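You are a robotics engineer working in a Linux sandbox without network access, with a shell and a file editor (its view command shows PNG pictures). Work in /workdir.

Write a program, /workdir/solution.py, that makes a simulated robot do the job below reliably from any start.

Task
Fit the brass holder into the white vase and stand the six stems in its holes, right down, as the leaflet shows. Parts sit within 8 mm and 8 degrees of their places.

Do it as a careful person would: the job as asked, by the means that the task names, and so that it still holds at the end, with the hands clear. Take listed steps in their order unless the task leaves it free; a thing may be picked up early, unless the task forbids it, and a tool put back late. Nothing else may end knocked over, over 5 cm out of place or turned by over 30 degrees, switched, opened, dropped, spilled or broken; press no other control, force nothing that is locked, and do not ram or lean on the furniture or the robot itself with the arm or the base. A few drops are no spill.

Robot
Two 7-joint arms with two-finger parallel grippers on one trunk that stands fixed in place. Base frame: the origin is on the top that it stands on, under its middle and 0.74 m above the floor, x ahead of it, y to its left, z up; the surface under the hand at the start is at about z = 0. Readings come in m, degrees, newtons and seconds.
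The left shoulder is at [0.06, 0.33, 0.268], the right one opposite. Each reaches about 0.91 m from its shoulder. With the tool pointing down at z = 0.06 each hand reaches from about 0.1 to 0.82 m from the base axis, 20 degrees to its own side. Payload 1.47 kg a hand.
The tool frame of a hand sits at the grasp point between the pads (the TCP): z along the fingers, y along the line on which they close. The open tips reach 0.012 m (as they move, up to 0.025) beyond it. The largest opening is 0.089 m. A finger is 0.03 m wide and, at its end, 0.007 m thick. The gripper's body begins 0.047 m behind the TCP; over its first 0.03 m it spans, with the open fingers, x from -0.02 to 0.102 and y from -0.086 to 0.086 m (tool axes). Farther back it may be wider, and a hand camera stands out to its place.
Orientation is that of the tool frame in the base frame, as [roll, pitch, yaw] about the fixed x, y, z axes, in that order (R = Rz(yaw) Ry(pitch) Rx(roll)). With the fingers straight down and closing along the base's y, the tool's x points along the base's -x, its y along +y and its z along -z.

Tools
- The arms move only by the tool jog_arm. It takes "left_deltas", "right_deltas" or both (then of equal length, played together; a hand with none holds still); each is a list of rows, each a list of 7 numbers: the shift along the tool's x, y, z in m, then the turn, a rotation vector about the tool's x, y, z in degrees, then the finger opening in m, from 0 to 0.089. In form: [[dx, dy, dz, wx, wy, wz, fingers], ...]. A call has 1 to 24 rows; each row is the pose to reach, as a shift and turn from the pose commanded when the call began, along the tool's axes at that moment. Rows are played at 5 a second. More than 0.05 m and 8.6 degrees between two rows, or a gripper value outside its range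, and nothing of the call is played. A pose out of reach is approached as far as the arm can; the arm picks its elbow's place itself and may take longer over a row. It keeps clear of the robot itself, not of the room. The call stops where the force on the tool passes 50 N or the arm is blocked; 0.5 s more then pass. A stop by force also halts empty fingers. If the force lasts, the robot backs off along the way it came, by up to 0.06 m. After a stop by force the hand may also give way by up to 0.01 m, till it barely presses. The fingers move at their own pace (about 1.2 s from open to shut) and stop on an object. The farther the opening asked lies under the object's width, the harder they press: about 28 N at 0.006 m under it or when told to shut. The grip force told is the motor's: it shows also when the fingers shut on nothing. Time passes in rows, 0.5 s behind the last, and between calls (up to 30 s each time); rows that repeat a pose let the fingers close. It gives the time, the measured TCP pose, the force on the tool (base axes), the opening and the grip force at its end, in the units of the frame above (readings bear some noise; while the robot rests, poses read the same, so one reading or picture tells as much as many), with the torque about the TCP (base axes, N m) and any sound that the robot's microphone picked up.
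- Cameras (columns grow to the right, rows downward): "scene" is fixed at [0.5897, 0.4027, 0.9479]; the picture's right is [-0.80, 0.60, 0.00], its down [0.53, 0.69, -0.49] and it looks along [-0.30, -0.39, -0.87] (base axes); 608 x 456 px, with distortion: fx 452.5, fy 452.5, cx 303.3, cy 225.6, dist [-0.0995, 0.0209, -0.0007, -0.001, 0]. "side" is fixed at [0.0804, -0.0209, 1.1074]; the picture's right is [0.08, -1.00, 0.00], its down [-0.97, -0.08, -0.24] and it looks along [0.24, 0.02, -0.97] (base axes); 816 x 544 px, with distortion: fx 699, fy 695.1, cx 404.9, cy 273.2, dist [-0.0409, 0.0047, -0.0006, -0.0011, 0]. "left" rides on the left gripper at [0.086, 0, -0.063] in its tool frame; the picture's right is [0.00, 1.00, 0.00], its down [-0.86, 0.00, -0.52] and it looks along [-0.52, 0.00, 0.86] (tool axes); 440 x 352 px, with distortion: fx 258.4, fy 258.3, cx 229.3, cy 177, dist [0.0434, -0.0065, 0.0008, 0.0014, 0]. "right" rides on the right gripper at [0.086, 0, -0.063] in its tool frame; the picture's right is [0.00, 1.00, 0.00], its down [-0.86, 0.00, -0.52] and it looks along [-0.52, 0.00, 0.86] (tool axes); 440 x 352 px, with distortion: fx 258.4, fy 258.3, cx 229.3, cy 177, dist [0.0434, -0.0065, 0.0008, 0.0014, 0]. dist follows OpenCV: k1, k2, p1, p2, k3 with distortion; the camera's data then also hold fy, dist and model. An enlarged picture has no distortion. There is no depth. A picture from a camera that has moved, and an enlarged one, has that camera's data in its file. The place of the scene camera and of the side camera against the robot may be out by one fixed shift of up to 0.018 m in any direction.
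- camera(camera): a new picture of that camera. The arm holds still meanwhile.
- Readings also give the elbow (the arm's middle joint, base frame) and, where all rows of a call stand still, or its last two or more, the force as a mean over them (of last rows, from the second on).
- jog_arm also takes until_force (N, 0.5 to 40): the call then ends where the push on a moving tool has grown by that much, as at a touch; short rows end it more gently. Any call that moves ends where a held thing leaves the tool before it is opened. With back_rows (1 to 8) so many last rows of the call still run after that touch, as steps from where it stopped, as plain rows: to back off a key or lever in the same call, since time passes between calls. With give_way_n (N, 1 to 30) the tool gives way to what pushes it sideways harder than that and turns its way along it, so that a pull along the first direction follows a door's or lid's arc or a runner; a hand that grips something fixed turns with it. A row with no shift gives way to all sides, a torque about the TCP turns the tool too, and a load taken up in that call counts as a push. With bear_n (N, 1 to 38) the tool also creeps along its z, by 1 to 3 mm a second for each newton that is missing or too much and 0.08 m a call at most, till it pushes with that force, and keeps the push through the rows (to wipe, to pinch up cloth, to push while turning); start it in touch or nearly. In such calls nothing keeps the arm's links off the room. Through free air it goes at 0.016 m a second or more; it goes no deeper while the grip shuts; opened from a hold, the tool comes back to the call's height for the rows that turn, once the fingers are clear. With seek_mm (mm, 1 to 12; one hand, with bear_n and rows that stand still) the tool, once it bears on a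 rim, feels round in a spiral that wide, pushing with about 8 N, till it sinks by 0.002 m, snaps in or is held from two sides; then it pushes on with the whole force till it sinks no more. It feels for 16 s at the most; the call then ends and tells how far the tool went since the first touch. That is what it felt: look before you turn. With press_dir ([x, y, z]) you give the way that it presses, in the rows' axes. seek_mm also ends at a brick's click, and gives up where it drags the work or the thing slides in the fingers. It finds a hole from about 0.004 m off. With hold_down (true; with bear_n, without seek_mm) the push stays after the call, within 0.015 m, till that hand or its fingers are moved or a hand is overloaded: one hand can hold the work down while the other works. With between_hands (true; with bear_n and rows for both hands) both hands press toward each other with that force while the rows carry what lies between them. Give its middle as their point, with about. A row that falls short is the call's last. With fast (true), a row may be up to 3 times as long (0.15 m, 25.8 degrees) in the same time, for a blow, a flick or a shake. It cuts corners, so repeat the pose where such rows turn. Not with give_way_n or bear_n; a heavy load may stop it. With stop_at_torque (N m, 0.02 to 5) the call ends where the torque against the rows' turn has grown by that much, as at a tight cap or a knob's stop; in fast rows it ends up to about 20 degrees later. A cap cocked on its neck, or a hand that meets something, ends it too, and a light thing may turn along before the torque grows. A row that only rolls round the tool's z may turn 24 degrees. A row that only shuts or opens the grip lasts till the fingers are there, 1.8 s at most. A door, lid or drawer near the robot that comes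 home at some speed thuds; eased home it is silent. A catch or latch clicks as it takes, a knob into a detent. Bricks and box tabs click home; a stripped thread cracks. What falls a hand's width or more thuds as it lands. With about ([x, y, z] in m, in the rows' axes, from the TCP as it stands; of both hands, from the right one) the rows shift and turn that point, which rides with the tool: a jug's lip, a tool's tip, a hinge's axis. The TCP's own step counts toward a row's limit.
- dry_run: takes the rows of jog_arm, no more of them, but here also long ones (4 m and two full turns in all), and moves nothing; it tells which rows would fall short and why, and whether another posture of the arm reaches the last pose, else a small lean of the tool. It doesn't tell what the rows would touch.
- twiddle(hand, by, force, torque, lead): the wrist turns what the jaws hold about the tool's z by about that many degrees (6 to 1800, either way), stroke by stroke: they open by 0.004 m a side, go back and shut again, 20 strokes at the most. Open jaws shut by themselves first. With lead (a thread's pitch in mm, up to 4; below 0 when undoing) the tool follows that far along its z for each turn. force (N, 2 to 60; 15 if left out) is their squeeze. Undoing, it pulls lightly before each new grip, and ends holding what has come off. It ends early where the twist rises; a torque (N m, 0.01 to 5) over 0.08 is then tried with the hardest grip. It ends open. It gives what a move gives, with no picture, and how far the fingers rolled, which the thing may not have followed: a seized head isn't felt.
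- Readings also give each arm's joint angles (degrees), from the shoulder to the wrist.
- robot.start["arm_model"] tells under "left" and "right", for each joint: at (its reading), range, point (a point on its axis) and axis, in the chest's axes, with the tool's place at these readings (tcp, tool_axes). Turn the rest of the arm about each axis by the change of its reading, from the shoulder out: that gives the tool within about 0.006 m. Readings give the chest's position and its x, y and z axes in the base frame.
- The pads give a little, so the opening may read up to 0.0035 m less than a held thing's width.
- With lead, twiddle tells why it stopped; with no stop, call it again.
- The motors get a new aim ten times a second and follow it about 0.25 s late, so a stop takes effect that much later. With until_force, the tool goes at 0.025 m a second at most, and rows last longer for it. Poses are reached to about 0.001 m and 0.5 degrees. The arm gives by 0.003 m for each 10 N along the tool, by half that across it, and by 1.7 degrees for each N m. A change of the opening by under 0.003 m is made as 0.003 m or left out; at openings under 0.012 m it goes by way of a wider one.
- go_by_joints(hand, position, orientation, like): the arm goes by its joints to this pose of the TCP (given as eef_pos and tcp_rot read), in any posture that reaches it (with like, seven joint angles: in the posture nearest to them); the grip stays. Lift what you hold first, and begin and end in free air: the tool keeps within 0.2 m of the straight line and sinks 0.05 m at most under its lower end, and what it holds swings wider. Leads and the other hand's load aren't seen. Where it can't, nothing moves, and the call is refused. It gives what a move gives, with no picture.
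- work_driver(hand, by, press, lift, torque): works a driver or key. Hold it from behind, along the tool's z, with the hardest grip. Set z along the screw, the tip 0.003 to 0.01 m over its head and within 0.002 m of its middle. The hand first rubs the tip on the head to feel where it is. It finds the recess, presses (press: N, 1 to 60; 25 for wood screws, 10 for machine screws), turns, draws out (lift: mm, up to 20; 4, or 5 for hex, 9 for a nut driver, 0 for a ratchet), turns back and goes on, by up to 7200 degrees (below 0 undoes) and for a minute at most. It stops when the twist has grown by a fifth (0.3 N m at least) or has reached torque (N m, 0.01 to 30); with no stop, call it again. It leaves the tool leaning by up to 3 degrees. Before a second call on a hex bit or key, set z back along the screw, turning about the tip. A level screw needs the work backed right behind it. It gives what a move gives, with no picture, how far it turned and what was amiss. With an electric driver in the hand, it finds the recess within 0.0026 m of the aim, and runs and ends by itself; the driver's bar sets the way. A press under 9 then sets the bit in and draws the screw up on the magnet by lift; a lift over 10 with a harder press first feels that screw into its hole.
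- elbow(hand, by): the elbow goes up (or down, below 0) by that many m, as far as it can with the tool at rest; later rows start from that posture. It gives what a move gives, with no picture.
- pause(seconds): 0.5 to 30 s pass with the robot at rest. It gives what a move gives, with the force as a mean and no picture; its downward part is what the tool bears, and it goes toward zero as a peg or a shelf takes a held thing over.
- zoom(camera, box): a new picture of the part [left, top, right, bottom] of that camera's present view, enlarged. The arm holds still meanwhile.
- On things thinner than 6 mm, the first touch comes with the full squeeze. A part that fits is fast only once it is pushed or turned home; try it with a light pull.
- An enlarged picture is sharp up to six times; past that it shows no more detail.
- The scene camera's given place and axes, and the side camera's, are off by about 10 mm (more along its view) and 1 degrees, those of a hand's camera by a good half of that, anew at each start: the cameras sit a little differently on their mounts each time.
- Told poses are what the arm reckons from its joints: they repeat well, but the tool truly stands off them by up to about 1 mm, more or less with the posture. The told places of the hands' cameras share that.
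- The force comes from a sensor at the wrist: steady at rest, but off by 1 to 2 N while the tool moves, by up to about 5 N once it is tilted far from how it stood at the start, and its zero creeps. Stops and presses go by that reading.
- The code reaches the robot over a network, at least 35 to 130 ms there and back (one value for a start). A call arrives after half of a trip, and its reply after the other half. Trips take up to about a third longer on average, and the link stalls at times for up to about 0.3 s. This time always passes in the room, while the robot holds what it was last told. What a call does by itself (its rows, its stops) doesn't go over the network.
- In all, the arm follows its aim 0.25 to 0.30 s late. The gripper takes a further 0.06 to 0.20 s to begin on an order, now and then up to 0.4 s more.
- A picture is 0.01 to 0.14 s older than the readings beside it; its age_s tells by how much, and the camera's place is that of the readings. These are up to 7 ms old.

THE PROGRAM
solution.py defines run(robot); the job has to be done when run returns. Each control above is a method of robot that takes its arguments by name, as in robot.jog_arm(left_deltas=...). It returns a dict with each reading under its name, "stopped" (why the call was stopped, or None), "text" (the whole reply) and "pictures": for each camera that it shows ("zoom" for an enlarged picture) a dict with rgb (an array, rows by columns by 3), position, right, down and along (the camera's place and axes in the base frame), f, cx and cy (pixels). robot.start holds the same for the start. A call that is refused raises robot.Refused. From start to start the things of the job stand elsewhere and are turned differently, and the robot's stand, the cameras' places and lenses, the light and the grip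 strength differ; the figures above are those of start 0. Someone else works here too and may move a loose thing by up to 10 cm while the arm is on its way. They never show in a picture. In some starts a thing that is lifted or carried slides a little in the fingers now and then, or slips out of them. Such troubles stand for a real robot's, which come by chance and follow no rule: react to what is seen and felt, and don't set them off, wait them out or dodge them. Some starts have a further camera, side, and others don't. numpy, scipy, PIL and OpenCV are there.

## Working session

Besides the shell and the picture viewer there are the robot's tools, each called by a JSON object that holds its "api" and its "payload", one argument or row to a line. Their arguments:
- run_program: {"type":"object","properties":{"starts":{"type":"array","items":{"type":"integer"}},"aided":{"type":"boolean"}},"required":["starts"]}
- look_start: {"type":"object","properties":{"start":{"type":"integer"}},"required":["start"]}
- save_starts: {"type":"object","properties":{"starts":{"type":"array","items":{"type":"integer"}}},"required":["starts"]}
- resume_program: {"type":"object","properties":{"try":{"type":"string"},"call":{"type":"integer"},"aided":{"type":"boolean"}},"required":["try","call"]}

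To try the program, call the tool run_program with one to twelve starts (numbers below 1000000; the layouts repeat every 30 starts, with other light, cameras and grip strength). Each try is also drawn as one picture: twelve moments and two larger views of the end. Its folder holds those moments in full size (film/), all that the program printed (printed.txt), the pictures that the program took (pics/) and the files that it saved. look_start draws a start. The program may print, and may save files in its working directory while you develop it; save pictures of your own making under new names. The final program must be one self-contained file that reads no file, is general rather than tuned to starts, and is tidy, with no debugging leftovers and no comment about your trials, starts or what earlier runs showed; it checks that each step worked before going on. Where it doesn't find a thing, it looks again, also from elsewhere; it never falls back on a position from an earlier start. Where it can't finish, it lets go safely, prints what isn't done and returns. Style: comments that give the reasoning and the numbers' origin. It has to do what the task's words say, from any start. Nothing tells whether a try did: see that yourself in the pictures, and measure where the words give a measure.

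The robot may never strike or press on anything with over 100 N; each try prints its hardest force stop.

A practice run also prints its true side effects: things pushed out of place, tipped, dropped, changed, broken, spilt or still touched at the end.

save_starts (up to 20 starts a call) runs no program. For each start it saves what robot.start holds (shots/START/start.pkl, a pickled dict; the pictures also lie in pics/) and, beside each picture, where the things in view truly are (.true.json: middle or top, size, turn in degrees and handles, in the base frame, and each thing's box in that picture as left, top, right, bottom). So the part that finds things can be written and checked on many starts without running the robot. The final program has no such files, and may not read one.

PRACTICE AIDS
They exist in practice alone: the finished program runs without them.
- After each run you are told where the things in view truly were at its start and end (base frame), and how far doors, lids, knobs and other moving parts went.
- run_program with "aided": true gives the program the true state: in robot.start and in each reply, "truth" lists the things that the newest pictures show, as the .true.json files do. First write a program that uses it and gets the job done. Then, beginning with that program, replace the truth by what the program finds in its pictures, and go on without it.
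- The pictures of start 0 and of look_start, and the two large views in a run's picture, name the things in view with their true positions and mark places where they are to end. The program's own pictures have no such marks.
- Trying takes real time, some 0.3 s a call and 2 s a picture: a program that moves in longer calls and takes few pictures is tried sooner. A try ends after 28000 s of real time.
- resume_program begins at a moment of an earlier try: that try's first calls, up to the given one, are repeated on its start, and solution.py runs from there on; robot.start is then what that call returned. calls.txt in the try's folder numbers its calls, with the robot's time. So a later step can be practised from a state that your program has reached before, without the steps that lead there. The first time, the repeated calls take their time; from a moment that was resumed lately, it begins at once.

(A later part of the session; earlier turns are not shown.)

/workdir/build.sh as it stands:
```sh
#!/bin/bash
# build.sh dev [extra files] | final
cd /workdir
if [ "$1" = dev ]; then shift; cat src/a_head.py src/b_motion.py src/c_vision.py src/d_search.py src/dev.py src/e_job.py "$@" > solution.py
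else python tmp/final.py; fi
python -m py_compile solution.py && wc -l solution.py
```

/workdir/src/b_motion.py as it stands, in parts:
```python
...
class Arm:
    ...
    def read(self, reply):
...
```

```bash
cd /workdir && cat src/c_vision.py src/d_search.py src/dev.py
```

```text
# ------------------------------------------------------------------ vision

# A hand camera in its tool frame (x right, y down, z along its view), as the data sheet has it.
MOUNT = frame((0.086, 0, -0.063), (-0.517, 0, 0.856), (0, 1, 0))


class View:
    """A picture, the pose of its camera, and convex bodies (sets of points) that hide parts of it."""

    def __init__(self, picture, camera, hiding=()):
        self.rgb = np.asarray(picture["rgb"], np.float32)
        self.size = np.array(self.rgb.shape[1::-1])
        self.camera, self.eye = camera, camera[:3, 3]
        self.f = np.array([picture["f"], picture.get("fy", picture["f"])])
        self.centre = np.array([picture["cx"], picture["cy"]])
        self.dist = picture.get("dist", np.zeros(5))
        self.clear = np.pad(np.ones(self.size[::-1] - 4, np.uint8), 2)
        for points in hiding:
            cv2.fillConvexPoly(self.clear, cv2.convexHull(self.project(points).astype(np.int32)), 0)

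    def project(self, points):
        local = apply(inverse(self.camera), points)
        x, y = np.moveaxis(np.clip(local[..., :2] / np.maximum(local[..., 2:], 1e-6), -1.5, 1.5), -1, 0)
        (k1, k2, p1, p2, k3), r2 = self.dist, x * x + y * y
        radial = 1 + r2 * (k1 + r2 * (k2 + r2 * k3))
        return self.centre + self.f * np.stack([x * radial + 2 * p1 * x * y + p2 * (r2 + 2 * x * x),
                                                y * radial + 2 * p2 * x * y + p1 * (r2 + 2 * y * y)], -1)

    def shows(self, points):
        pixels = np.clip(self.project(points), 0, self.size - 1).astype(int)
        return self.clear[pixels[..., 1], pixels[..., 0]] > 0

    def colours(self, points):
        pixels = self.project(points).astype(np.float32)
        flat = pixels.reshape(-1, pixels.shape[-2], 2)
        return cv2.remap(self.rgb, flat, None, cv2.INTER_LINEAR, borderMode=cv2.BORDER_REPLICATE).reshape(
            pixels.shape[:-1] + (3,))

    def log_colours(self, points):
        """Differences between these do not change with the light's strength."""
        return np.log(self.colours(points) + 8)

    def tints(self, points, share):
        """Log colours less a share of their brightness, which shadows and shading change."""
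        colours = self.log_colours(points)
        return colours - share * colours.mean(-1, keepdims=True)

    def pixel(self, point):
        """The size of a pixel at that place."""
        return apply(inverse(self.camera), point)[..., 2] / self.f[0]


def edge(a, b, sign=0, pitch=0.003):
    """Samples of a straight edge: middle, half length as a vector, and whether its left is
    brighter (1), darker (-1) or just other (0) than its right."""
    a, b = np.array(a, float), np.array(b, float)
    count = max(2, round(np.linalg.norm(b - a) / pitch))
    half = (b - a) / count / 2
    return np.c_[np.linspace(a + half, b - half, count), np.tile(half, (count, 1)), np.full(count, sign)]


def contrasts(view, T, edges, offsets):
    """How the colour changes across each edge sample at these offsets, and how a motion of T shifts the sample."""
    edges = edges[view.shows(apply(T, edges[:, :3]))]
    if not len(edges):
        return np.zeros((0, len(offsets))), np.zeros((0, 6))
    point, half, sign = edges[:, :3], edges[:, 3:6], edges[:, 6:]
    across = unit(np.cross(half, point - apply(inverse(T), view.eye)))
    grid = (point[:, None, None] + across[:, None, None] * offsets[:, None]
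            + half[:, None, None] * np.linspace(-0.8, 0.8, 5)[:, None, None])
    blur = max(0.8, 0.8 * np.median(view.pixel(apply(T, point))) / (offsets[1] - offsets[0]))
    step = 2.5 * blur * ndimage.gaussian_filter1d(view.colours(apply(T, grid)).mean(1), blur, axis=1, order=1, mode="nearest")
    height = np.where(sign, np.maximum(0, sign * step.sum(2) / np.sqrt(3)), np.linalg.norm(step, axis=2))
    return height, np.c_[across, np.cross(point, across)]


def fit(views, outline, T, spread, reach=0.012, noise=0.0005):
    """The pose near T at which a thing's outline lies on the pictures' edges, and the share of it that does.

    `outline` gives the edge samples for a camera's place in the thing's frame; `spread` is the
    uncertainty of T along and about its own axes, `noise` that of a sample. Many guesses slide to the nearest edges; the
    best one is refined on a finer scale."""
    spread, moved = np.array(spread, float), np.zeros(6)
    for reach, guesses in ((reach, 200), (0.003, 30), (0.0015, 1)):
        offsets = np.linspace(-reach, reach, 81)
        step, index = reach / 40, np.arange(81)
        height, J = (np.concatenate(part) for part in zip(*[
            contrasts(view, T, outline(apply(inverse(T), view.eye)), offsets) for view in views]))
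        if len(J) < 12:
            return T, 0.0
        before, after = np.roll(height, 1, 1), np.roll(height, -1, 1)
        peak = (height >= before) & (height > after) & (height > 7) & (index % 80 > 0)
        exact = offsets + step * (after - before) / np.maximum(2 * (2 * height - before - after), 1e-6)
        strength = np.where(peak, height / (height + 20), 0).astype(np.float32)
        rows = np.arange(len(J))
        x = np.random.default_rng(0).normal(0, 1, (guesses, 6)) * np.minimum(spread, reach / 2 / np.abs(J).max(0).clip(1e-3))
        x[0] = 0
        for width in (6, 3, 1.5) if guesses > 1 else (10, 6):
            pull = strength[:, None, :] * np.exp(-0.5 * ((index - index[:, None]) / width) ** 2).astype(np.float32)
            best, weight = pull.argmax(2), pull.max(2)
            for _ in range(4):
                at = np.clip(np.rint(x @ J.T / step).astype(int) + 40, 0, 80)
                w = weight[rows, at] / (noise if guesses == 1 else 0.0005) ** 2
                target = np.where(w > 0, exact[rows, best[rows, at]], 0)
                x = np.linalg.solve((J.T * w[:, None]) @ J + np.diag(spread ** -2.0),
                                    ((w * target) @ J - moved / spread ** 2)[..., None])[..., 0]
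        k = np.argmax(weight[rows, at].sum(1) - 0.5 * (((moved + x) / spread) ** 2).sum(1))
        T, moved = nudged(T, x[k]), moved + x[k]
    return T, float(np.mean((np.abs(target[k] - J @ x[k]) < 0.0005) & (weight[rows, at[k]] > 0.05)))


def corners(x, y, z):
    return np.array(list(itertools.product(x, y, z)))


def finger_bodies(opening):
    """What the fingers and their links hide, in the tool frame; the tips reach out as they close."""
    half, tip = opening / 2, 0.013 + 0.013 * np.sqrt(1 - min(opening / OPEN, 1))
    pad = np.r_[corners((-0.016, 0.016), (half - 0.001, half + 0.008), (tip,)),
                corners((-0.016, 0.016), (half - 0.001, half + 0.012), (tip - 0.04,))]
    link = np.r_[corners((-0.012, 0.014), (half, half + 0.02), (tip - 0.04,)),
                 corners((-0.012, 0.014), (half, half + 0.04), (tip - 0.075,))]
    return [part * (1, side, 1) for part in (pad, link) for side in (1, -1)]


def finger_outline(eye=None):
    """The silhouette of the fully open fingers in the tool frame: the pad's end and far side, the finger's back and tip."""
    lines = np.array([[(0.011, 0.0445, 0.0117), (-0.011, 0.0445, 0.0117)],
                      [(-0.0146, 0.0445, 0.007), (-0.0146, 0.0444, -0.022)],
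                      [(0.0157, 0.0514, -0.004), (0.0157, 0.0514, 0.010)],
                      [(0.0081, 0.0581, -0.024), (0.0081, 0.058, -0.011)],
                      [(0.0157, 0.0505, 0.0106), (0.0157, 0.047, 0.0106)]])
    return np.concatenate([edge(a, b, -1, 0.0012) for a, b in np.r_[lines, lines[:, ::-1] * (1, -1, 1)]])


# The holder's frame is at the middle of its top. Its holes, from close pictures: the place along
# the plate, the outward tilt in degrees, and the depth along the bore as felt with a stem.
PLATE = np.array([0.166, 0.052, 0.014])
HOLES = [(-0.065, -32.5, 0.045), (-0.039, -19.5, 0.0417), (-0.013, -6.5, 0.0392),
         (0.013, 6.5, 0.0392), (0.039, 19.5, 0.0417), (0.065, 32.5, 0.045)]
RIMS = np.array([[0.0132, 0.0046, 0.0045], [0.0398, 0.005, 0.0046], [0.0661, 0.0052, 0.0048]])


def holder_outline(eye):
    """The plate's edges and the holes' rims that show from there."""
    middle, half = np.array([0, 0, -PLATE[2] / 2]), PLATE / 2
    edges = []
    for i, j, k in ((0, 1, 2), (1, 2, 0), (2, 0, 1)):
        for signs in itertools.product((-1, 1), repeat=2):
            centre = middle.copy()
            centre[[j, k]] += signs * half[[j, k]]
            # How wide the two faces at this edge look; the edges of a face seen as a mere line blur together.
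            facing = signs * unit(eye - centre)[[j, k]] * PLATE[[k, j]]
            if facing.max() > 0.001 and not ((facing > 0.0001) & (facing < 0.001)).any():
                along = np.eye(3)[i] * (half[i] - 0.001)
                edges.append(edge(centre - along, centre + along, pitch=0.004 if i == 0 else 0.002))
    if unit(eye)[2] > 0.2:
        angles = np.arange(12) * np.pi / 6
        ring = np.c_[np.cos(angles), np.sin(angles), np.zeros(12)]
        for x, a, b in np.r_[RIMS, RIMS * (-1, 1, 1)]:
            edges.append(np.c_[ring * (a, b, 0) + (x, 0, 0), np.cross(UP, ring) * (a, b, 0) * 0.12, np.zeros(12)])
    return np.concatenate(edges)


# The vase's frame is at the middle of its rim.
VASE = np.array([0.168, 0.056, 0.085])
RIM = np.array([0.0051, 0.0037, 0.0089])


def vase_outline(eye):
    """The rim is rounded, so only its silhouettes are sharp: the outer edge of a far wall, the inner of a near one."""
    edges = []
    for i, sign in itertools.product((0, 1), (1, -1)):
        out = sign * np.eye(3)[i]
        along = np.cross(UP, out)
        for side, radius, wall in ((1, RIM[0], VASE[i] / 2), (-1, RIM[1], VASE[i] / 2 - RIM[2])):
            if side * (eye @ out - wall) < 0:
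                centre = (wall - side * radius) * out - radius * UP
                touch = centre + side * radius * unit(np.cross(along, eye - centre))
                half = side * along * (VASE[1 - i] / 2 - 0.013)
                edges.append(edge(touch - half, touch + half, 1, 0.004 if i else 0.0015))
    return np.concatenate(edges)


# A stem's frame is at its foot, z toward its head. By kind: its length, and how far the middle of its head is from the foot.
STEMS = {"long": (0.269, 0.229), "flower": (0.205, 0.193), "short": (0.204, 0.164)}
STALK = 0.0022
RESTS = 0.036


def stalk_near(views, T, length, reach):
    """The frame near T whose z axis lies on a stalk for that length, and the stalk's least contrast in the pictures.

    Each picture gives the straight band of a stalk's width that differs most from both its sides."""
    share, offsets = np.linspace(0, 1, 40)[:, None], np.linspace(-reach, reach, 61)
    ends = np.array([(a, b) for a in range(61) for b in range(61) if abs(offsets[a] - offsets[b]) < 0.1 * length])
    lines = np.rint(ends[:, 0] + share * (ends[:, 1] - ends[:, 0])).astype(int)
    bands = offsets[:, None] + STALK * np.linspace(-1.5, 1.5, 16)
    points, rows, shifts, least = share * length * UP, [], [], 1.0
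    for view in views:
        across = unit(np.cross(UP, apply(inverse(T), view.eye)))
        grid = apply(T, points[:, None, None] + bands[..., None] * across)
        left, middle, right = (part.mean(2) for part in np.split(view.tints(grid, 0.8), (3, 13), 2))
        contrast = np.sqrt(np.maximum(((middle - left) * (middle - right)).sum(-1), 0)) * view.shows(grid).all(-1)
        contrast = np.take_along_axis(contrast, lines, 1)
        best = np.sqrt(contrast).sum(0).argmax()
        least = min(least, np.median(contrast[:, best]))
        rows.append(np.c_[np.tile(across, (40, 1)), np.cross(points, across)])
        shifts.append(offsets[lines[:, best]])
    STATS[:] = least,  # DEV
    return nudged(T, np.linalg.lstsq(np.concatenate(rows), np.concatenate(shifts), rcond=1e-4)[0]), least


def foot_in(views, T, reach):
    """T moved along its z axis to where the stalk that lies on it ends, or None if no end shows within reach."""
    along = np.arange(-reach - 0.003, reach + 0.03, 0.00025)
    line = apply(T, np.outer(along, UP))
    stalk = []
    for view in views:
        across = 0.004 * unit(np.cross(T[:3, 2], T[:3, 3] - view.eye))
        left, middle, right = view.tints(np.array([line - across, line, line + across]), 0.5)
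        # On the stalk the colour stands out from both sides and is like that farther up.
        apart = np.linalg.norm([middle - left, middle - right], axis=2).min(0)
        odd = np.linalg.norm(middle - np.median(middle[along > reach], 0), axis=1)
        stalk.append(apart / (apart + 0.8 * odd + 0.02) * view.shows(line))
    # In doubt, as along a shadow's edge, the end is taken to be where it is expected.
    k = np.cumsum((np.mean(stalk, 0) - 0.5 + 0.1 * np.sign(along))[::-1])[::-1].argmax()
    STATS[:] = along[k], np.mean(stalk, 0)[k:].mean()  # DEV
    return T @ pose(along[k] * UP) if abs(along[k]) < reach and views[-1].shows(line[k - 8]) else None

# ------------------------------------------------------------------ search

PITCH = 0.002


def top_view(view, z):
    """The picture as seen from above on the level z: the places, their log colours, and which of them show."""
    x, y = np.meshgrid(np.arange(0, 0.7, PITCH), np.arange(-0.85, 0.7, PITCH), indexing="ij")
    places = np.stack([x, y, np.full_like(x, z)], -1)
    shown = view.shows(places)
    left, top, width, height = cv2.boundingRect(shown.astype(np.uint8))
    part = np.s_[top:top + max(height, 2), left:left + max(width, 2)]
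    return places[part], view.log_colours(places[part]), shown[part]


def blurred(image, sigma):
    return cv2.GaussianBlur(image.astype(np.float32), (0, 0), sigma / PITCH)


def peaks(score, least, apart, count):
    """The indices of the highest local maxima."""
    top = np.argwhere((score >= ndimage.maximum_filter(score, 2 * round(apart / PITCH) + 1)) & (score > least))
    return sorted(map(tuple, top), key=lambda at: -score[at])[:count]


def matches(places, feature, plus, minus, least, yaws=range(0, 180, 3), count=3):
    """Level poses at which a feature is high on one set of points and low on another, best first."""
    reach = int(np.linalg.norm(np.r_[plus, minus], axis=1).max() / PITCH) + 2
    scores = []
    for yaw in yaws:
        kernel = np.zeros((2 * reach + 1,) * 2, np.float32)
        for points, weight in ((plus, 1), (minus, -1)):
            i, j, _ = np.rint(points @ turn(UP, yaw).T / PITCH).astype(int).T + reach
            np.add.at(kernel, (i, j), weight / len(points))
        scores.append(cv2.filter2D(feature.astype(np.float32), -1, kernel, borderType=cv2.BORDER_CONSTANT))
    score, best = np.max(scores, 0), np.argmax(scores, 0)
    return [(pose(places[at], turn(UP, yaws[best[at]])), score[at]) for at in peaks(score, least, 0.01, count)]


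def holder_guesses(view, z):
    """Six dark spots in a row, with none between and beside them."""
    places, colours, shown = top_view(view, z)
    grey = colours[..., :2].mean(-1)
    dark = np.clip(blurred(blurred(grey, 0.005) - grey, 0.002) / 0.06, 0, 1) * shown
    holes = np.r_[RIMS, -RIMS] * (1, 0, 0)
    around = np.concatenate([holes + step for step in ((0.013, 0, 0), (-0.013, 0, 0), (0, 0.013, 0), (0, -0.013, 0))])
    return matches(places, dark, holes, around, 0.3)


def vase_guesses(view):
    """A ring that is brighter in blue than what lies in and around it."""
    places, colours, shown = top_view(view, VASE[2])
    blue = colours[..., 2]
    bright = np.clip((blurred(blue, 0.002) - blurred(blue, 0.01)) / 0.1, -1, 1) * shown

    def ring(inset):
        x, y, _ = VASE / 2 - inset
        points = np.array([(x, y, 0), (-x, y, 0), (-x, -y, 0), (x, -y, 0)])
        return np.concatenate([edge(a, b)[:, :3] for a, b in zip(points, np.roll(points, 1, 0))])
    return matches(places, bright, ring(RIM[2] / 2), np.r_[ring(0.016), ring(-0.007)], 0.5)


def leaflet_guesses(view):
    """The leaflet's front edge: a long straight step from the table's wood to white paper."""
    places, colours, shown = top_view(view, 0.002)
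    step = blurred(np.roll(colours, -3, 0) - np.roll(colours, 3, 0), 0.002)
    white = np.minimum(step[..., 2], step[..., 2] - step[..., 0])
    white = np.clip(white / 0.2, 0, 1) * ndimage.minimum_filter(shown, 9, mode="constant")
    line = edge((0, -0.16, 0), (0, 0.16, 0))[:, :3]
    return matches(places, white, line, line - (0.015, 0, 0), 0.2, range(-20, 21))


def leafy(colours):
    """Leaves are 0.16 greener (in log colour) than red and than blue; boards and wood under 0.06."""
    return np.clip((colours[..., 1] - colours[..., [0, 2]].max(-1) - 0.06) / 0.05, 0, 1)


def heads_in(view):
    """What may be a flower's ball or a sprig's leaves: the place, the ways its stalk may lead, and the kinds."""
    places, colours, shown = top_view(view, RESTS)
    yellow = colours[..., :2].min(-1) - colours[..., 2]
    ball = (blurred(yellow, 0.005) - blurred(yellow, 0.02)) * shown
    for at in peaks(ball, 0.4, 0.015, 6):
        yield places[at], np.arange(0, 360, 1.5), ("flower",)
    # The leaves fill a patch of 0.08 by 0.03 m along the stalk.
    along, beside = np.arange(-0.04, 0.041, PITCH), np.array([-0.012, -0.008, -0.004, 0.004, 0.008, 0.012])
    around = np.r_[corners(along + 0.06 * np.sign(along), beside, (0,)), corners(along, beside + 0.018 * np.sign(beside), (0,))]
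    for T, _ in matches(places, blurred(leafy(colours) * shown, 0.004), corners(along, beside, (0,)), around, 0.06,
                        range(0, 180, 6), 8):
        yaw = np.degrees(np.arctan2(T[1, 0], T[0, 0]))
        yield T[:3, 3], yaw + np.r_[-15:15.1:1.5, 165:195.1:1.5], ("short", "long")


def ridge(view, points, across):
    """How much the colour at the points differs from that on both sides of them."""
    left, middle, right = (view.log_colours(points + side * across) for side in (-1, 0, 1))
    return np.sqrt(np.maximum(((middle - left) * (middle - right)).sum(-1), 0)) * view.shows(points)


def best_stalk(view, head, yaws, along):
    """Of the lines that lead away from next to the head, the one that looks most like a stalk: a point, its yaw, its ridge."""
    ways = np.array([heading(yaw) for yaw in yaws])[:, None, None]
    across = np.cross(UP, ways)
    starts = head + across * np.arange(-0.004, 0.0041, 0.001)[:, None, None]
    lines = starts + ways * along[:, None]
    strength = np.minimum(ridge(view, lines, 0.005 * across) / 0.3, 1)
    i, j = np.unravel_index(strength.sum(-1).argmax(), strength.shape[:2])
    return starts[i, j, 0], yaws[i], strength[i, j]


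def stems_in(view):
    """The stems that lie in a picture from above, as (kind, pose, score)."""
    along = np.arange(0.05, 0.222, 0.003)
    near, far = along < 0.135, along > 0.18
    for head, yaws, kinds in heads_in(view):
        _, yaw, _ = best_stalk(view, head, yaws, along[near])
        head, yaw, strength = best_stalk(view, head, yaw + np.arange(-4, 4.1, 0.25), along)
        way, score = heading(yaw), strength[near].mean()
        # Whether the stalk goes on past a short sprig's foot tells the sprigs apart.
        kind = kinds[-1] if strength[far].mean() > 0.25 * score else kinds[0]
        line = lambda first, last: head + np.outer(np.arange(first, last, PITCH), way)
        leaves = [leafy(view.log_colours(line(-0.04, 0.04) + side * np.cross(UP, way))).mean() for side in (-0.008, 0.008)]
        red, green, _ = np.median(view.log_colours(line(0.05, 0.135)), 0)
        STATS[:] = score, strength[far].mean() / max(score, 0.01), min(leaves), green - red, np.percentile(strength[near], 20)  # DEV
        right = score > 0.7 and green > red - 0.03 if kind == "flower" else score > 0.45 and green < red and min(leaves) > 0.05
        if right and view.shows(line(-0.01 if kind == "flower" else -0.04, 0.2)).all():
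            yield kind, frame(head + STEMS[kind][1] * way, -way, UP), score
import pickle as _pickle
np.set_printoptions(suppress=True, linewidth=200)
def log(*a):
    with open('log.txt', 'a') as f: print(*a, file=f)
class Recorder:
    """Development only: keeps every reply (without its pixels) with the number of the call."""
    def __init__(s, robot):
        s.robot, s.start, s.Refused, s.n, s.calls, s.tag = robot, robot.start, robot.Refused, 0, [], None
        s.keep('start', {}, robot.start)
    def keep(s, name, kw, r):
        r = dict(r)
        r['pictures'] = {k: {a: b for a, b in p.items() if a != 'rgb'} for k, p in r.get('pictures', {}).items()}
        s.calls.append(dict(n=s.n, name=name, kw=kw, reply=r, tag=s.tag))
    def save(s):
        _pickle.dump(s.calls, open('record.pkl', 'wb'))
    def __getattr__(s, name):
        def call(**kw):
            s.n += 1
            r = getattr(s.robot, name)(**kw)
            s.keep(name, kw, r)
            return r
        return call
def why(arm, q, close=None, tips=None, other=None):
    T, links = arm.chain.links(q); links = links[0]; out = []
    body, tp = carried(T[0], BODY), carried(T[0], arm.tips() if tips is None else tips)
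    for pre, B in (('L', links), ('B', body), ('T', tp)):
        for i, b in enumerate(B):
            b = b[None]
            out.append((round(float(gaps(b, arm.other.balls(other))), 3), pre + str(i), 'other'))
            if pre == 'L' and i < 2: continue
            if pre != 'L': out.append((round(float(gaps(b, links[:7])) + 0.02, 3), pre + str(i), 'self'))
            elif i >= 7: out.append((round(float(gaps(b, links[:2])) + 0.02, 3), pre + str(i), 'self'))
            for n, t in arm.room.things.items():
                if not (pre == 'T' and close and n in close): out.append((round(float(gaps(b, t)), 3), pre + str(i), n))
            r = Room(); r.leaflet = arm.room.leaflet; r.things = {0: np.array([[9, 9, 9, 0.]])}
            out.append((round(float(r.gap(b, -1)), 3), pre + str(i), 'leaflet'))
            r.leaflet = None
            out.append((round(float(r.gap(b, 0.055 if close is None or pre == 'L' else 0.015 if pre == 'B' else -1)), 3), pre + str(i), 'floor'))
            r.boxes = arm.room.boxes
            if not (pre == 'T' and close and 'vase' in close): out.append((round(float(r.gap(b, -1)), 3), pre + str(i), 'box'))
    return sorted(out, key=lambda o: o[0])[:3]
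STATS = []
def six(T): return np.r_[T[:3, 3] * 1000, Rotation.from_matrix(T[:3, :3]).as_rotvec(degrees=True)].round(1)
```

```bash
cd /workdir && sed -n 1,310p src/e_job.py
```

```text
# ------------------------------------------------------------------- hands

class Hand(Arm):
    """An arm with its camera, and the pose in the tool frame of what it holds."""

    def __init__(self, robot, side, room):
        super().__init__(robot, side, room)
        self.lens = robot.start["pictures"][side]
        self.mount, self.calibrated = MOUNT, False
        self.held = self.origin = None

    def picture(self, at=None, times=1):
        """The whole picture, or a part about a place, enlarged."""
        if at is None:
            return self.robot.camera(camera=self.side)["pictures"][self.side]
        whole = View(self.lens, self.tool @ self.mount)
        half = whole.size / 2 / times
        middle = np.clip(whole.project(at), half, whole.size - half)
        box = np.rint(np.r_[middle - half, middle + half]).astype(int).tolist()
        return self.robot.zoom(camera=self.side, box=box)["pictures"]["zoom"]

    def view(self, picture):
        return View(picture, self.tool @ self.mount, [apply(self.tool, body) for body in finger_bodies(self.opening)])

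    def look(self, at=None, times=1):
        return self.view(self.picture(at, times))

    def calibrate(self):
        """The camera sits some 6 mm off its told place; the open fingers in its picture show where it truly is."""
        self.robot.tag = "finger_open"  # DEV
        T, _ = fit([View(self.picture(), MOUNT)], finger_outline, np.eye(4), [0.006] * 3 + [0.008] * 3, 0.02)
        self.mount = inverse(T) @ MOUNT
        views = [View(self.picture(apply(self.tool, (0, y, -0.003)), 3), MOUNT) for y in (-0.045, 0.045)]
        T, support = fit(views, finger_outline, T, [0.002] * 3 + [0.01] * 3, 0.004, 0.0001)
        self.calibrated = support > 0.7
        self.mount = inverse(T) @ MOUNT if self.calibrated else MOUNT
        log("MOUNT", self.side, support, six(T))  # DEV

    def move(self, goal=None, **options):
        """Jog through free air."""
        why = self.jog(goal, **options)
        if why:
            raise Trouble(f"the {self.side} hand was stopped: {why}")

    def rise(self, height):
        self.move(shifted(self.aim, height * UP))

    def take(self, T, balls, width):
        """Close the fingers on the thing at T and lift it."""
        self.jog(grip=0.0)
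        self.grip = self.opening
        if abs(self.opening - width) > 0.002:
            found = self.opening
            self.release(width + 0.015)
            self.rise(0.08)
            raise Trouble(f"the {self.side} fingers closed to {found:.4f} m, not to {width} m")
        self.origin, self.held, self.width, self.grip = T, inverse(self.tool) @ T, self.opening, 0.0
        self.load = carried(self.held, balls)

    def release(self, opening):
        self.load = NOTHING
        self.jog(grip=opening)

    def carry(self, T, **options):
        """Jog what is held to a pose."""
        return self.jog(T @ inverse(self.held), **options)

    def put_back(self):
        """Set what is held down where it was taken."""
        goal = self.origin @ inverse(self.held)
        self.travel([[shifted(goal, 0.09 * UP), shifted(goal, 0.015 * UP)]], close=(), tips=finger_balls(self.width))
        self.jog(shifted(goal, 0.015 * UP), until_force=4)
        self.jog(shifted(goal, -0.003 * UP), step=0.004, until_force=4)
        self.release(self.width + 0.015)
        self.rise(0.08)


# ------------------------------------------------------------------- plans

DOWN = np.diag([-1.0, 1.0, -1.0])
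PLUG = np.array([0.148, 0.037, 0.032])
SEATED = VASE[2] + PLATE[2]
HOLDER_BALLS = np.concatenate([beads((-0.068, y, z), (0.068, y, z), 0.02, 6) for y in (-0.011, 0.011) for z in (-0.01, -0.031)])
# A stem is gripped this far from its foot: over the deepest bore and under the lowest leaves.
GRIPPED = 0.088
# The opening for a stalk: 0.007 m to spare on each side, and narrow enough to pass between its neighbours.
AJAR = 0.018
# The holes of each kind, in the leaflet's order.
PAIRS = {"long": (2, 3), "flower": (1, 4), "short": (0, 5)}
# Where the hand may stand round a hole, in degrees from its outer side; across the row it is clearest of the others.
SIDES = [90, -90, 105, -105, 75, -75, 60, -60, 45, -45, 30, -30, 15, -15, 0]


def level(T, z):
    return frame((*T[:2, 3], z), UP, T[:3, 0])


def back(tool, by):
    return tool @ pose((0, 0, -by))


def facing(T, like):
    """Of the two ways round for the holder or the vase, the one nearer to another pose."""
    return min(T, T @ spun(UP, 180), key=lambda way: angle_between(way, like))


def holder_grasps(H):
    """From above, across the plate; the fingertips reach 0.004 m past its underside, which leaves room for a slide."""
    return [H @ pose((0, 0, 0.003), turn(UP, yaw) @ DOWN) for yaw in (0, 180)]


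def holder_ways(H):
    """Two places to look from, then down to the grasp."""
    return [[g @ pose((0, side, -0.11)), back(g, 0.11), g] for g in holder_grasps(H) for side in (0.06, -0.06)]


def vase_ways(V):
    """Two places from which the camera sees the vase past the held holder, then down into it."""
    return [[g @ pose((0.015, side, -0.09)), g @ pose((0.015, -side, -0.09)), back(g, 0.05), back(g, 0.005)]
            for g in holder_grasps(level(V, SEATED)) for side in (0.1, -0.1)]


def stem_balls(kind):
    length = STEMS[kind][0]
    if kind == "flower":
        return np.r_[beads(0.003 * UP, (length - 0.03) * UP, 0.004, 14), [(0, 0, length - 0.012, 0.012)]]
    return np.r_[beads(0.003 * UP, (length - 0.09) * UP, 0.004, 11),
                 beads((length - 0.072) * UP, (length - 0.012) * UP, 0.019, 4)]


def stem_grasp(lean):
    """The tool in a stem's frame. It leans toward the foot, so that the camera sees the foot and clears the vase."""
    c, s = np.cos(np.radians(lean)), np.sin(np.radians(lean))
    return back(frame(GRIPPED * UP, (-c, 0, -s), (s, 0, -c)), 0.012)


def pick_ways(S, grasp):
    """Two places to look from, down to the grasp and up; straight from above is preferred to a little from the side."""
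    ways, extra = [], []
    for roll, side in itertools.product((0, 15, -15), (0.035, -0.035)):
        g = S @ spun(UP, roll) @ grasp
        looks = [shifted(g, 0.08 * UP + S[:3, :3] @ (0, y, 0.04)) for y in (side, -side)]
        ways.append(looks + [shifted(g, 0.05 * UP), g, shifted(g, 0.09 * UP)])
        extra.append(0.1 * abs(roll))
    return ways, extra


def hole_pose(H, k, side=90):
    """The frame of a stem whose foot is at a hole's mouth, with its x axis toward that side."""
    x, tilt, _ = HOLES[k]
    return H @ pose((x, 0, 0), turn((0, 1, 0), tilt)) @ spun(UP, side + (180 if x < 0 else 0))


def standing_balls(H, k, kind):
    return carried(back(hole_pose(H, k), HOLES[k][2]), stem_balls(kind))


def place_ways(H, k, grasp):
    """A place to look from, over the hole, into it, and away."""
    ways = []
    for side in SIDES:
        over, home = (hole_pose(H, k, side) @ pose(z * UP) @ grasp for z in (0.012, -HOLES[k][2]))
        ways.append([over @ pose((0.018, 0, -0.052)), over, home, back(home, 0.06)])
    return ways, [0.012 * abs(abs(side) - 90) for side in SIDES]


def cheapest(hand, ways, extra=0, **setting):
    """The cost of the hand's best way, with the other arm out of the way."""
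    extra = np.zeros(len(ways)) + extra
    return min((cost + extra[way] for cost, way, _ in hand.postures(ways, near=READY, other=ASIDE, **setting)), default=99)


# --------------------------------------------------------------------- job

# Places from which the hands' cameras, looking down, cover the table within reach.
SPOTS = np.array([(0.35, 0.1, 0.42), (0.35, 0.3, 0.42), (0.37, -0.12, 0.42), (0.35, -0.33, 0.42), (0.34, -0.53, 0.42)])


class Stem:
    def __init__(self, kind, T):
        self.kind, self.pose = kind, T

    def head(self):
        return apply(self.pose, STEMS[self.kind][1] * UP)


class Job:
    def __init__(self, robot):
        self.robot, self.room = robot, Room()
        self.left, self.right = self.hands = [Hand(robot, side, self.room) for side in ("left", "right")]
        self.left.other, self.right.other = self.right, self.left
        self.holder = self.vase = None
        self.seated = False
        self.lying, self.standing = [], {}
        self.failures = collections.Counter()

    # What is where

    def furnish(self):
        """Tell the arms' planner where things are."""
        room = self.room
        room.things = {"stand": room.things["stand"]}
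        room.things.update({stem: carried(stem.pose, stem_balls(stem.kind)) for stem in self.lying})
        room.light = self.lying
        room.things.update({k: standing_balls(self.holder, k, kind) for k, kind in self.standing.items()})
        if self.seated:
            self.vase = level(self.holder, VASE[2])
        elif self.holder is not None:
            room.things["holder"] = carried(self.holder, HOLDER_BALLS)
        if self.vase is not None:
            room.boxes["vase"] = level(self.vase, SEATED / 2), (*VASE[:2], SEATED)

    def on_table(self, point):
        """The leaflet's drawings of the parts are not the parts."""
        return self.room.leaflet is None or apply(inverse(self.room.leaflet), point)[0] < 0.01

    def find_leaflet(self, views):
        found = [(score, T) for view in views for T, score in leaflet_guesses(view) if score > 0.5]
        if found:
            self.room.leaflet = max(found, key=lambda f: f[0])[1]

    def find_holder(self, views):
        """It may stand on the table or a board, in the vase, or on the vase's rim."""
        found = []
        for view, z in itertools.product(views, (0.052, SEATED, 0.125)):
            for T, score in holder_guesses(view, z):
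                if score > 0.8 and self.on_table(T[:3, 3]):
                    T, support = fit([view], holder_outline, T, [0.004, 0.004, 0.006, 0.06, 0.08, 0.04])
                    found += [(score + support, T)] * (support > 0.65)
        return max(found, key=lambda f: f[0], default=(0, None))[1]

    def find_vase(self, views):
        found = []
        for view in views:
            for T, score in vase_guesses(view):
                if score > 1.1 and self.on_table(T[:3, 3]):
                    T, support = fit([view], vase_outline, T, [0.004, 0.004, 0.001, 0.002, 0.002, 0.04])
                    found += [(score, level(T, VASE[2]))] * (support > 0.8)
        return max(found, key=lambda f: f[0], default=(0, None))[1]

    def find_stems(self, views):
        """A picture taken from straight above a stem places it best."""
        seen = [(score - np.linalg.norm(Stem(kind, T).head()[:2] - view.eye[:2]), Stem(kind, T))
                for view in views for kind, T, score in stems_in(view)]
        stems = []
        for _, stem in sorted(seen, key=lambda s: -s[0]):
            kinds = [other.kind for other in stems] + list(self.standing.values())
            if (self.on_table(stem.head()) and kinds.count(stem.kind) < 2
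                    and all(np.linalg.norm(stem.head() - other.head()) > 0.03 for other in stems)):
                stems.append(stem)
        return stems

    def note_holder(self, H, slack):
        """Its two ends look alike; the holes keep their numbers if the end nearer to the former one is taken."""
        if self.holder is not None:
            H = facing(H, self.holder)
        self.seated = abs(H[2, 3] - SEATED) < slack and H[2, 2] > np.cos(np.radians(5))
        self.holder = level(H, SEATED) if self.seated else H
        self.furnish()

    def look_down(self, spots):
        for spot in spots:
            hand = self.left if spot[1] > 0 else self.right
            yaws = np.array([0, 25, -25, 60, -60])
            try:
                self.use(hand, OPEN)
                hand.travel([[frame(spot, -UP, heading(90 + yaw)) @ inverse(MOUNT)] for yaw in yaws], 0.025 * abs(yaws))
            except Trouble:
                continue
            if not hand.calibrated:
                hand.calibrate()
            self.robot.tag = "survey"  # DEV
            yield hand.look()

    def survey(self):
        """Look down on the table from several places, and from more of them while something is missing."""
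        views = []
        for shift in ((0, 0, 0), (0.08, 0.09, 0.02), (-0.06, -0.09, 0.04)):
            views += self.look_down(SPOTS + shift)
            self.find_leaflet(views)
            holder, vase = self.find_holder(views), self.find_vase(views)
            if holder is not None:
                # A holder that stands higher than the vase's rim hides the vase.
                self.vase = vase if vase is not None else level(holder, VASE[2]) if holder[2, 3] > VASE[2] else None
                self.note_holder(holder, 0.01)
                if self.seated:
                    self.inspect()
            self.lying = self.find_stems(views)
            self.furnish()
            log("SURVEY", None if holder is None else six(holder), None if vase is None else six(vase), [(s.kind, six(s.pose)[:3]) for s in self.lying])  # DEV
            if holder is not None and self.vase is not None and len(self.lying) + len(self.standing) == 6:
                break
        if self.holder is None or self.vase is None:
            raise Trouble("the holder or the vase was not found")

    def stands(self, view, k):
        """Whether a stalk rises from the hole; its first 0.02 m show against the plate."""
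        contrast = stalk_near([view], hole_pose(self.holder, k) @ pose(0.003 * UP), 0.02, 0.004)[1]
        log("STANDS", k, np.round(contrast, 2))  # DEV
        return contrast > 0.08

    def inspect(self):
        """Look at the holder from its side: is it right down in the vase, and in which holes do stalks stand?"""
        ways = [[level(self.holder, SEATED) @ spun(UP, yaw) @ frame((0.2, 0, 0.19), (-0.2, 0, -0.18), (0, -1, 0)) @ inverse(MOUNT)]
                for yaw in (90, -90, 70, -70, 110, -110)]
        hand = min(self.hands, key=lambda hand: cheapest(hand, ways) + 2 * (not hand.other.parked()))
        hand.other.park()
        hand.travel(ways)
```

```bash
cd /workdir && sed -n 311,620p src/e_job.py
```

```text
        self.robot.tag = "inspect"  # DEV
        view = hand.look(self.holder[:3, 3], 2)
        H, support = fit([view], holder_outline, self.holder, [0.004, 0.004, 0.004, 0.02, 0.03, 0.03])
        log("INSPECT", hand.side, round(support, 2), six(inverse(self.holder) @ H), six(H))  # DEV
        if support < 0.7:
            raise Trouble("the holder is not where it was")
        self.note_holder(H, 0.004)
        self.standing = {k: kind for kind, holes in PAIRS.items() for k in holes if self.stands(view, k)}
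        self.furnish()

    def use(self, hand, opening):
        """Clear the way for a hand and set its fingers."""
        hand.other.park()
        if abs(hand.opening - opening) > 0.003:
            hand.jog(grip=opening)

    # The holder

    def take_holder(self):
        costs = [cheapest(hand, holder_ways(self.holder), close=("holder", "vase"), tips=finger_balls(PLATE[1] + 0.01))
                 + cheapest(hand, vase_ways(self.vase), close=("holder", "vase"), tips=finger_balls(PLATE[1]))
                 for hand in self.hands]
        hand = self.hands[np.argmin(costs)]
        self.use(hand, PLATE[1] + 0.01)
        ways = holder_ways(self.holder)
        way = ways[hand.travel(ways, close=("holder", "vase"))]
        self.robot.tag = "holder_look"  # DEV
        views = [hand.look()]
        hand.move(way[1], rest=1)
        views.append(hand.look())
        H, support = fit(views, holder_outline, self.holder, [0.004] * 3 + [0.06, 0.08, 0.04])
        log("HFIT", support, six(inverse(self.holder) @ H))  # DEV
        if support < 0.7:
            raise Trouble("the holder is not where it was")
        grasp = H @ inverse(self.holder) @ way[2]
        hand.move(back(grasp, 0.04))
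        met = hand.jog(grasp, step=0.01, until_force=6)
        # Someone may have moved it since the look.
        self.robot.tag = "holder_last"  # DEV
        H, support = fit([hand.look()], holder_outline, H, [0.003] * 3 + [0.02] * 3)
        log("LAST", round(support, 2), six(inverse(grasp) @ H @ inverse(inverse(way[2]) @ self.holder)))  # DEV
        if met or support < 0.8:
            hand.rise(0.08)
            raise Trouble("the holder is not between the fingers")
        hand.take(H, HOLDER_BALLS, PLATE[1])
        self.holder = None
        self.furnish()
        hand.rise(0.1)
        return hand

    def see_held_holder(self, hand):
        """It may slide or tip between the pads; returns the picture."""
        self.robot.tag = "holder_held"  # DEV
        view = hand.look()
        H, support = fit([view], holder_outline, hand.tool @ hand.held, [0.005, 0.001, 0.005, 0.04, 0.1, 0.02])
        log("HELD", round(support, 2), six(inverse(hand.tool @ hand.held) @ H))  # DEV
        if support < 0.8:
            hand.jog()
            raise Trouble("the holder does not show between the fingers")
        hand.held = inverse(hand.tool) @ H
        hand.load = carried(hand.held, HOLDER_BALLS)
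        return view

    def lower_holder(self, hand):
        """One try at putting the plug into the vase; tells if it went in.

        The plug has under a millimetre of play. So it goes in tilted, one corner first and well clear of the
        walls, nudges the vase into line with that corner, and only then comes level and goes down."""
        seat = facing(level(self.vase, SEATED), hand.tool @ hand.held)
        # The corner's edge 0.005 m over the plug's bottom is kept level with the rim; the other corners are 0.003 m over it.
        corner = np.array([PLUG[0] / 2, PLUG[1] / 2, 0.005 - PLATE[2] - PLUG[2]])
        tilt = turn((0, 1, 0), 3.2) @ turn((1, 0, 0), -12)

        def at(aside, height, axes):
            return seat @ pose((*(corner[:2] + aside), height - PLATE[2]), axes) @ pose(-corner)

        hand.move(at(-0.003, 0.02, tilt) @ inverse(hand.held), rest=1)
        self.see_held_holder(hand)
        for T, force in (at(-0.003, 0, tilt), 4), (at(0.002, 0, tilt), 12), (at(0.0025, 0, np.eye(3)), 12):
            if hand.carry(T, step=0.003, until_force=force):
                return False
        # The fingertips meet the rim a few millimetres before the plate does. With no touch, no vase is there.
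        touched = hand.carry(at(0.002, -PLUG[2], np.eye(3)), step=0.004, until_force=8)
        self.see_held_holder(hand)
        H = hand.tool @ hand.held
        log("SEAT", six(inverse(seat) @ H))  # DEV
        return touched and H[2, 3] < SEATED + 0.012 and H[2, 2] > np.cos(np.radians(3))

    def fit_holder(self):
        hand = self.take_holder()
        for _ in range(3):
            self.see_held_holder(hand)
            ways = vase_ways(self.vase)
            way = ways[hand.travel(ways, close=("vase",))]
            views = [self.see_held_holder(hand)]
            hand.move(way[1], rest=1)
            views.append(self.see_held_holder(hand))
            V, support = fit(views, vase_outline, self.vase, [0.004, 0.004, 0.001, 0.002, 0.002, 0.04])
            log("VFIT", round(support, 2), six(inverse(self.vase) @ V))  # DEV
            if support < 0.7:
                raise Trouble("the vase is not where it was")
            self.vase = level(V, VASE[2])
            self.furnish()
            hand.move(way[2])
            if self.lower_holder(hand):
                break
            hand.jog(shifted(hand.aim, 0.07 * UP))
        else:
            raise Trouble("the holder does not go into the vase")
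        self.holder = level(hand.tool @ hand.held, SEATED)
        hand.rise(0.0015)
        hand.release(0.072)
        hand.rise(0.1)
        self.inspect()
        if not self.seated:
            raise Trouble("the holder does not sit right down")

    # The stems

    def choose(self, kind):
        """The hand, stem, hole and lean to go on with, so that the other stem of the kind gets a good way too."""
        stems = [stem for stem in self.lying if stem.kind == kind]
        holes = [k for k in PAIRS[kind] if k not in self.standing]
        options = []
        for lean in (40, 30, 45):
            grasp = stem_grasp(lean)
            tips = np.r_[finger_balls(AJAR), carried(inverse(grasp), stem_balls(kind))]
            for hand in self.hands:
                picks = [cheapest(hand, *pick_ways(stem.pose, grasp), close=(stem,), tips=finger_balls(AJAR)) for stem in stems]
                for k in holes if min(picks) < 99 else ():
                    # Reckon with the other hole of the pair being filled first.
                    self.room.things[5 - k] = standing_balls(self.holder, 5 - k, kind)
                    place = cheapest(hand, *place_ways(self.holder, k, grasp), close=("vase",), tips=tips)
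                    self.furnish()
                    options += [(pick + place + 0.15 * abs(lean - 40) + 3 * self.failures[hand, k, lean], hand, stem, k, lean)
                                for stem, pick in zip(stems, picks)]
            plans = [plan for plan in itertools.combinations(options, len(stems))
                     if len({step[2] for step in plan}) == len({step[3] for step in plan}) == len(stems)]
            best = min(plans, key=lambda plan: sum(step[0] for step in plan), default=())
            if best and max(step[0] for step in best) < 11:
                break
        log("PLAN", kind, [(round(s[0], 1), s[1].side, s[3], s[4]) for s in best])  # DEV
        if not options:
            raise Trouble(f"no hand reaches the {kind} stem")
        return min(best or options, key=lambda step: step[0] + 2 * (not step[1].other.parked()))[1:]

    def take_stem(self, hand, stem, grasp):
        self.use(hand, AJAR)
        for _ in range(3):
            ways, extra = pick_ways(stem.pose, grasp)
            way = ways[hand.travel(ways, extra, close=(stem,))]
            middle = apply(stem.pose, 0.035 * UP)
            self.robot.tag = "stem_look"  # DEV
            views = [hand.look(middle, 1.5)]
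            hand.move(way[1], rest=1)
            views.append(hand.look(middle, 1.5))
            S, contrast = stalk_near(views, stem.pose @ pose(0.03 * UP), 0.07, 0.022)
            log("STALK", np.round(STATS, 2))  # DEV
            S = foot_in(views, back(S, 0.03), 0.04)
            if S is None or contrast < 0.06:
                raise Trouble(f"the {stem.kind} stem is not where it was")
            S, _ = stalk_near(views, S, 0.1, 0.003)
            log("STEM", stem.kind, np.round(STATS, 2), six(inverse(stem.pose) @ S), "z", S[2, 3].round(4), "pitch", np.degrees(S[2, 2]).round(2), S[:3, 3].round(4), S[:3, 2].round(4))  # DEV
            goal = frame(S[:3, 3], S[:3, 2], UP) @ inverse(stem.pose) @ way[3]
            stem.pose = frame(S[:3, 3], S[:3, 2], UP)
            self.furnish()
            if distance(goal, way[3]) < 0.012:
                break
        hand.move(shifted(goal, 0.05 * UP))
        hand.move(shifted(goal, 0.025 * UP))
        if hand.jog(goal, step=0.005, rest=1, until_force=3):
            # A stem off its rests is taken with the fingers' corners; they come forward by 0.002 m as they close.
            hand.rise(0.003)
        hand.take(stem.pose, stem_balls(stem.kind), 2 * STALK)
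        # The pads have centred the stalk between them.
        hand.held = frame(hand.held[:3, 3] * (1, 0, 1), hand.held[:3, 2] * (1, 0, 1), -UP)
        self.lying.remove(stem)
        self.furnish()
        hand.rise(0.09)
        self.robot.tag = "stem_held"  # DEV
        if not self.see_foot(hand, hand.look((hand.tool @ hand.held)[:3, 3], 2)):
            raise Trouble(f"the {stem.kind} stem's foot is not where it should be in the hand")

    def see_foot(self, hand, view):
        """The stem may slide between the pads. Notes where its foot is now, and tells if that showed."""
        S, contrast = stalk_near([view], hand.tool @ hand.held @ pose(0.012 * UP), 0.03, 0.004)
        log("INHAND", np.round(STATS, 2), six(inverse(hand.tool @ hand.held) @ back(S, 0.012)))  # DEV
        S = foot_in([view], back(S, 0.012), 0.014)
        log("FOOT", np.round(STATS, 4))  # DEV
        if S is None or contrast < 0.06:
            return False
        hand.held = pose(apply(inverse(hand.tool), S[:3, 3]), hand.held[:3, :3])
        return True

    def see_seated_holder(self, view, spread):
        H, support = fit([view], holder_outline, self.holder, [spread, spread, 0.001, 0.004, 0.004, 7 * spread], 3 * spread)
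        log("HOLE", round(support, 2), six(inverse(self.holder) @ H))  # DEV
        if support < 0.7:
            raise Trouble("the vase is not where it was")
        self.holder = level(H, SEATED)
        self.furnish()
        return H

    def push_stem(self, hand, k, side):
        """Look at the foot and its hole in one picture, and push; tells how deep the foot was when it met something."""
        over = hole_pose(self.holder, k, side) @ pose(0.012 * UP)
        hand.move(over @ inverse(hand.held), rest=1)
        self.robot.tag = "hole_pre"  # DEV
        view = hand.look(over[:3, 3], 2)
        hole = hole_pose(self.see_seated_holder(view, 0.0015), k, side)
        self.see_foot(hand, view)
        hand.carry(hole @ pose(0.005 * UP))
        hand.carry(back(hole, HOLES[k][2] + 0.007), step=0.004, until_force=7)
        foot = apply(inverse(hole), (hand.tool @ hand.held)[:3, 3])
        log("DEPTH", k, ((foot + HOLES[k][2] * UP) * 1000).round(1))  # DEV
        return -foot[2]

    def stand_stem(self, hand, kind, k):
        """The hand's camera lies in the plane between the pads, so it cannot tell how a stem has
        slid or tipped in that plane: only on which line of sight the foot is. Touch tells the rest."""
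        ways, extra = place_ways(self.holder, k, inverse(hand.held))
        side = SIDES[hand.travel(ways, extra, close=("vase",))]
        self.robot.tag = "hole_look"  # DEV
        log("SIDE", side)  # DEV
        self.see_seated_holder(hand.look(), 0.004)
        # After a miss the foot may have been on the plate or a little way down the countersink.
        sinkings, tippings = itertools.cycle((0.001, 0, 0.0025)), itertools.cycle((-3, 6, -9, 6))
        for _ in range(7):
            depth = self.push_stem(hand, k, side)
            if abs(depth - HOLES[k][2]) < 0.0045:
                break
            eye, foot = (hand.tool @ hand.mount)[:3, 3], (hand.tool @ hand.held)[:3, 3]
            hand.jog(shifted(hand.aim, (0.012 + depth) * hole_pose(self.holder, k)[:3, 2]))
            if 0.015 < depth < HOLES[k][2]:
                # It binds in the bore, which takes about 3 degrees of slant: try other slants.
                hand.held = hand.held @ spun((0, 1, 0), next(tippings))
            else:
                # The foot is where its line of sight meets the plate, and the stem has tipped about the pads.
                along = np.clip((SEATED - next(sinkings) - foot[2]) / min(unit(foot - eye)[2], -0.2), -0.012, 0.012)
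                foot = hand.held[:3, 3] + along * unit(hand.held[:3, 3] - hand.mount[:3, 3])
                hand.held = frame(foot, apply(hand.held, GRIPPED * UP) - foot, -UP)
        else:
            hand.jog(back(hand.aim, 0.05))
            raise Trouble(f"the {kind} stem does not go down into its hole")
        hand.release(AJAR)
        self.standing[k] = kind
        self.furnish()
        hand.move(back(hand.aim, 0.06))
        self.robot.tag = "hole_out"  # DEV
        if not self.stands(hand.look(hole_pose(self.holder, k)[:3, 3], 2), k):
            raise Trouble(f"the {kind} stem did not stay in its hole")

    # The whole

    def proceed(self):
        self.survey()
        if not self.seated:
            self.fit_holder()
        for kind in PAIRS:
            while any(stem.kind == kind for stem in self.lying):
                hand, stem, k, lean = self.choose(kind)
                self.failures[hand, k, lean] += 1
                self.take_stem(hand, stem, stem_grasp(lean))
                self.stand_stem(hand, kind, k)
        self.inspect()
        if self.undone():
            raise Trouble("the last look shows that " + " and ".join(self.undone()))

    def work(self):
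        """After a trouble, what is held is set down, and the job goes on from a new look at the table."""
        for hand in self.hands:
            hand.calibrate()
        self.find_leaflet([hand.view(hand.lens) for hand in self.hands])
        for _ in range(8):
            try:
                self.empty_hands()
                self.proceed()
                break
            except Trouble as trouble:
                print(f"Trouble: {trouble}.")
                log("TROUBLE", trouble)  # DEV
        for step in [self.empty_hands] + [hand.park for hand in self.hands]:
            try:
                step()
            except Trouble as trouble:
                print(f"Trouble: {trouble}.")

    def empty_hands(self):
        for hand in self.hands:
            if len(hand.load):
                hand.put_back()

    def undone(self):
        return ["the holder is not in the vase"] * (not self.seated) + [
            f"hole {k + 1} has no {kind} stem" for kind, holes in PAIRS.items() for k in holes if k not in self.standing]


def run(robot):
    robot = Recorder(robot)  # DEV
    job = Job(robot)
    try:  # DEV
        job.work()
    finally:  # DEV
        robot.save()  # DEV
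    undone = job.undone()
    print("Not done: " + "; ".join(undone) + "." if undone else "The holder is in the vase and the six stems stand in it.")
```

```bash
cd /workdir && python - <<'E'
p='src/e_job.py'
s=open(p).read()
assert "[0.006] * 3 + [0.008] * 3, 0.02)" in s
s=s.replace("[0.006] * 3 + [0.008] * 3, 0.02)","[0.009] * 3 + [0.008] * 3, 0.02)")
open(p,'w').write(s)
E
./build.sh dev; cat tmp/sum.py; cat src/hook_drop.py; ls runs | tail -3
```

```text
1408 solution.py
import sys,glob,re,numpy as np
np.set_printoptions(suppress=True,precision=2,linewidth=200)
S={}
def nums(l): return [float(x) for x in re.findall(r'-?\d+\.?\d*(?:e-?\d+)?',l)]
for r in sorted(r for g in sys.argv[1:] for r in glob.glob('runs/'+g)):
    L=open(r+'/log.txt').read().splitlines(); out=[]
    for l in L:
        t=l.split()[0] if l.strip() else ''
        n=nums(l)
        if t=='TROUBLE': out.append(l[:150])
        if t=='DEPTH':
            if abs(n[-1])>3: out.append(l)
            else: S.setdefault('DEPTH',[]).append(n[-3:])
        if t in('HELD',) and (n[0]<0.8 or max(map(abs,n[1:]))>2): out.append(l)
        if t in('HFIT','VFIT','HOLE','SEAT','INHAND','STALK','FOOT','LAST'): S.setdefault(t,[]).append(n)
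        if t=='STANDS': S.setdefault('STANDS+' if n[1]>0.08 else 'STANDS-',[]).append(n[1:])
        if t=='INSPECT': S.setdefault(t,[]).append(n[:7])
        if t=='SEATED': S.setdefault(t,[]).append([n[0],n[3]])
        if t=='STEM': S.setdefault(t,[]).append(n[:1]+n[1:4]+[n[7]*1000,n[8]])
        if 'REFUSED' in l: out.append('REFUSED')
        if ' jog t' in l and 'stopped' in l and 'changed by as much' not in l: out.append(l[l.index('stopped'):][:100])
        if ' swing t' in l and 'stopped' in l: out.append('swing '+l[l.index('stopped'):][:100])
    print(r[5:],'surveys',sum(l.startswith('SURVEY') for l in L),'|',' ; '.join(out)[:900])
for t,v in S.items():
    v=np.array([x for x in v if len(x)==len(v[0])]); print(t,len(v),'min',v.min(0),'max',v.max(0),'sd',v.std(0))


# practice only: let a stem fall, to try the recovery
_see_foot = Job.see_foot
_state = dict(n=0)
def _dropping(self, hand, view):
    rng = np.random.default_rng(int(abs(self.robot.start["left_eef_pos"][0]) * 1e4))
    at = rng.choice(6, 2, replace=False)
    if self.robot.tag == "stem_held":
        _state["n"] += 1
        if _state["n"] - 1 in at:
            log("DROP", _state["n"])
            hand.jog(shifted(hand.aim, (0, rng.uniform(-0.03, 0.03), rng.uniform(-0.06, 0))))
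            hand.jog(grip=0.02); hand.jog(grip=0.0)
    return _see_foot(self, hand, view)
Job.see_foot = _dropping
018_start124
018_start125
018_start126
```

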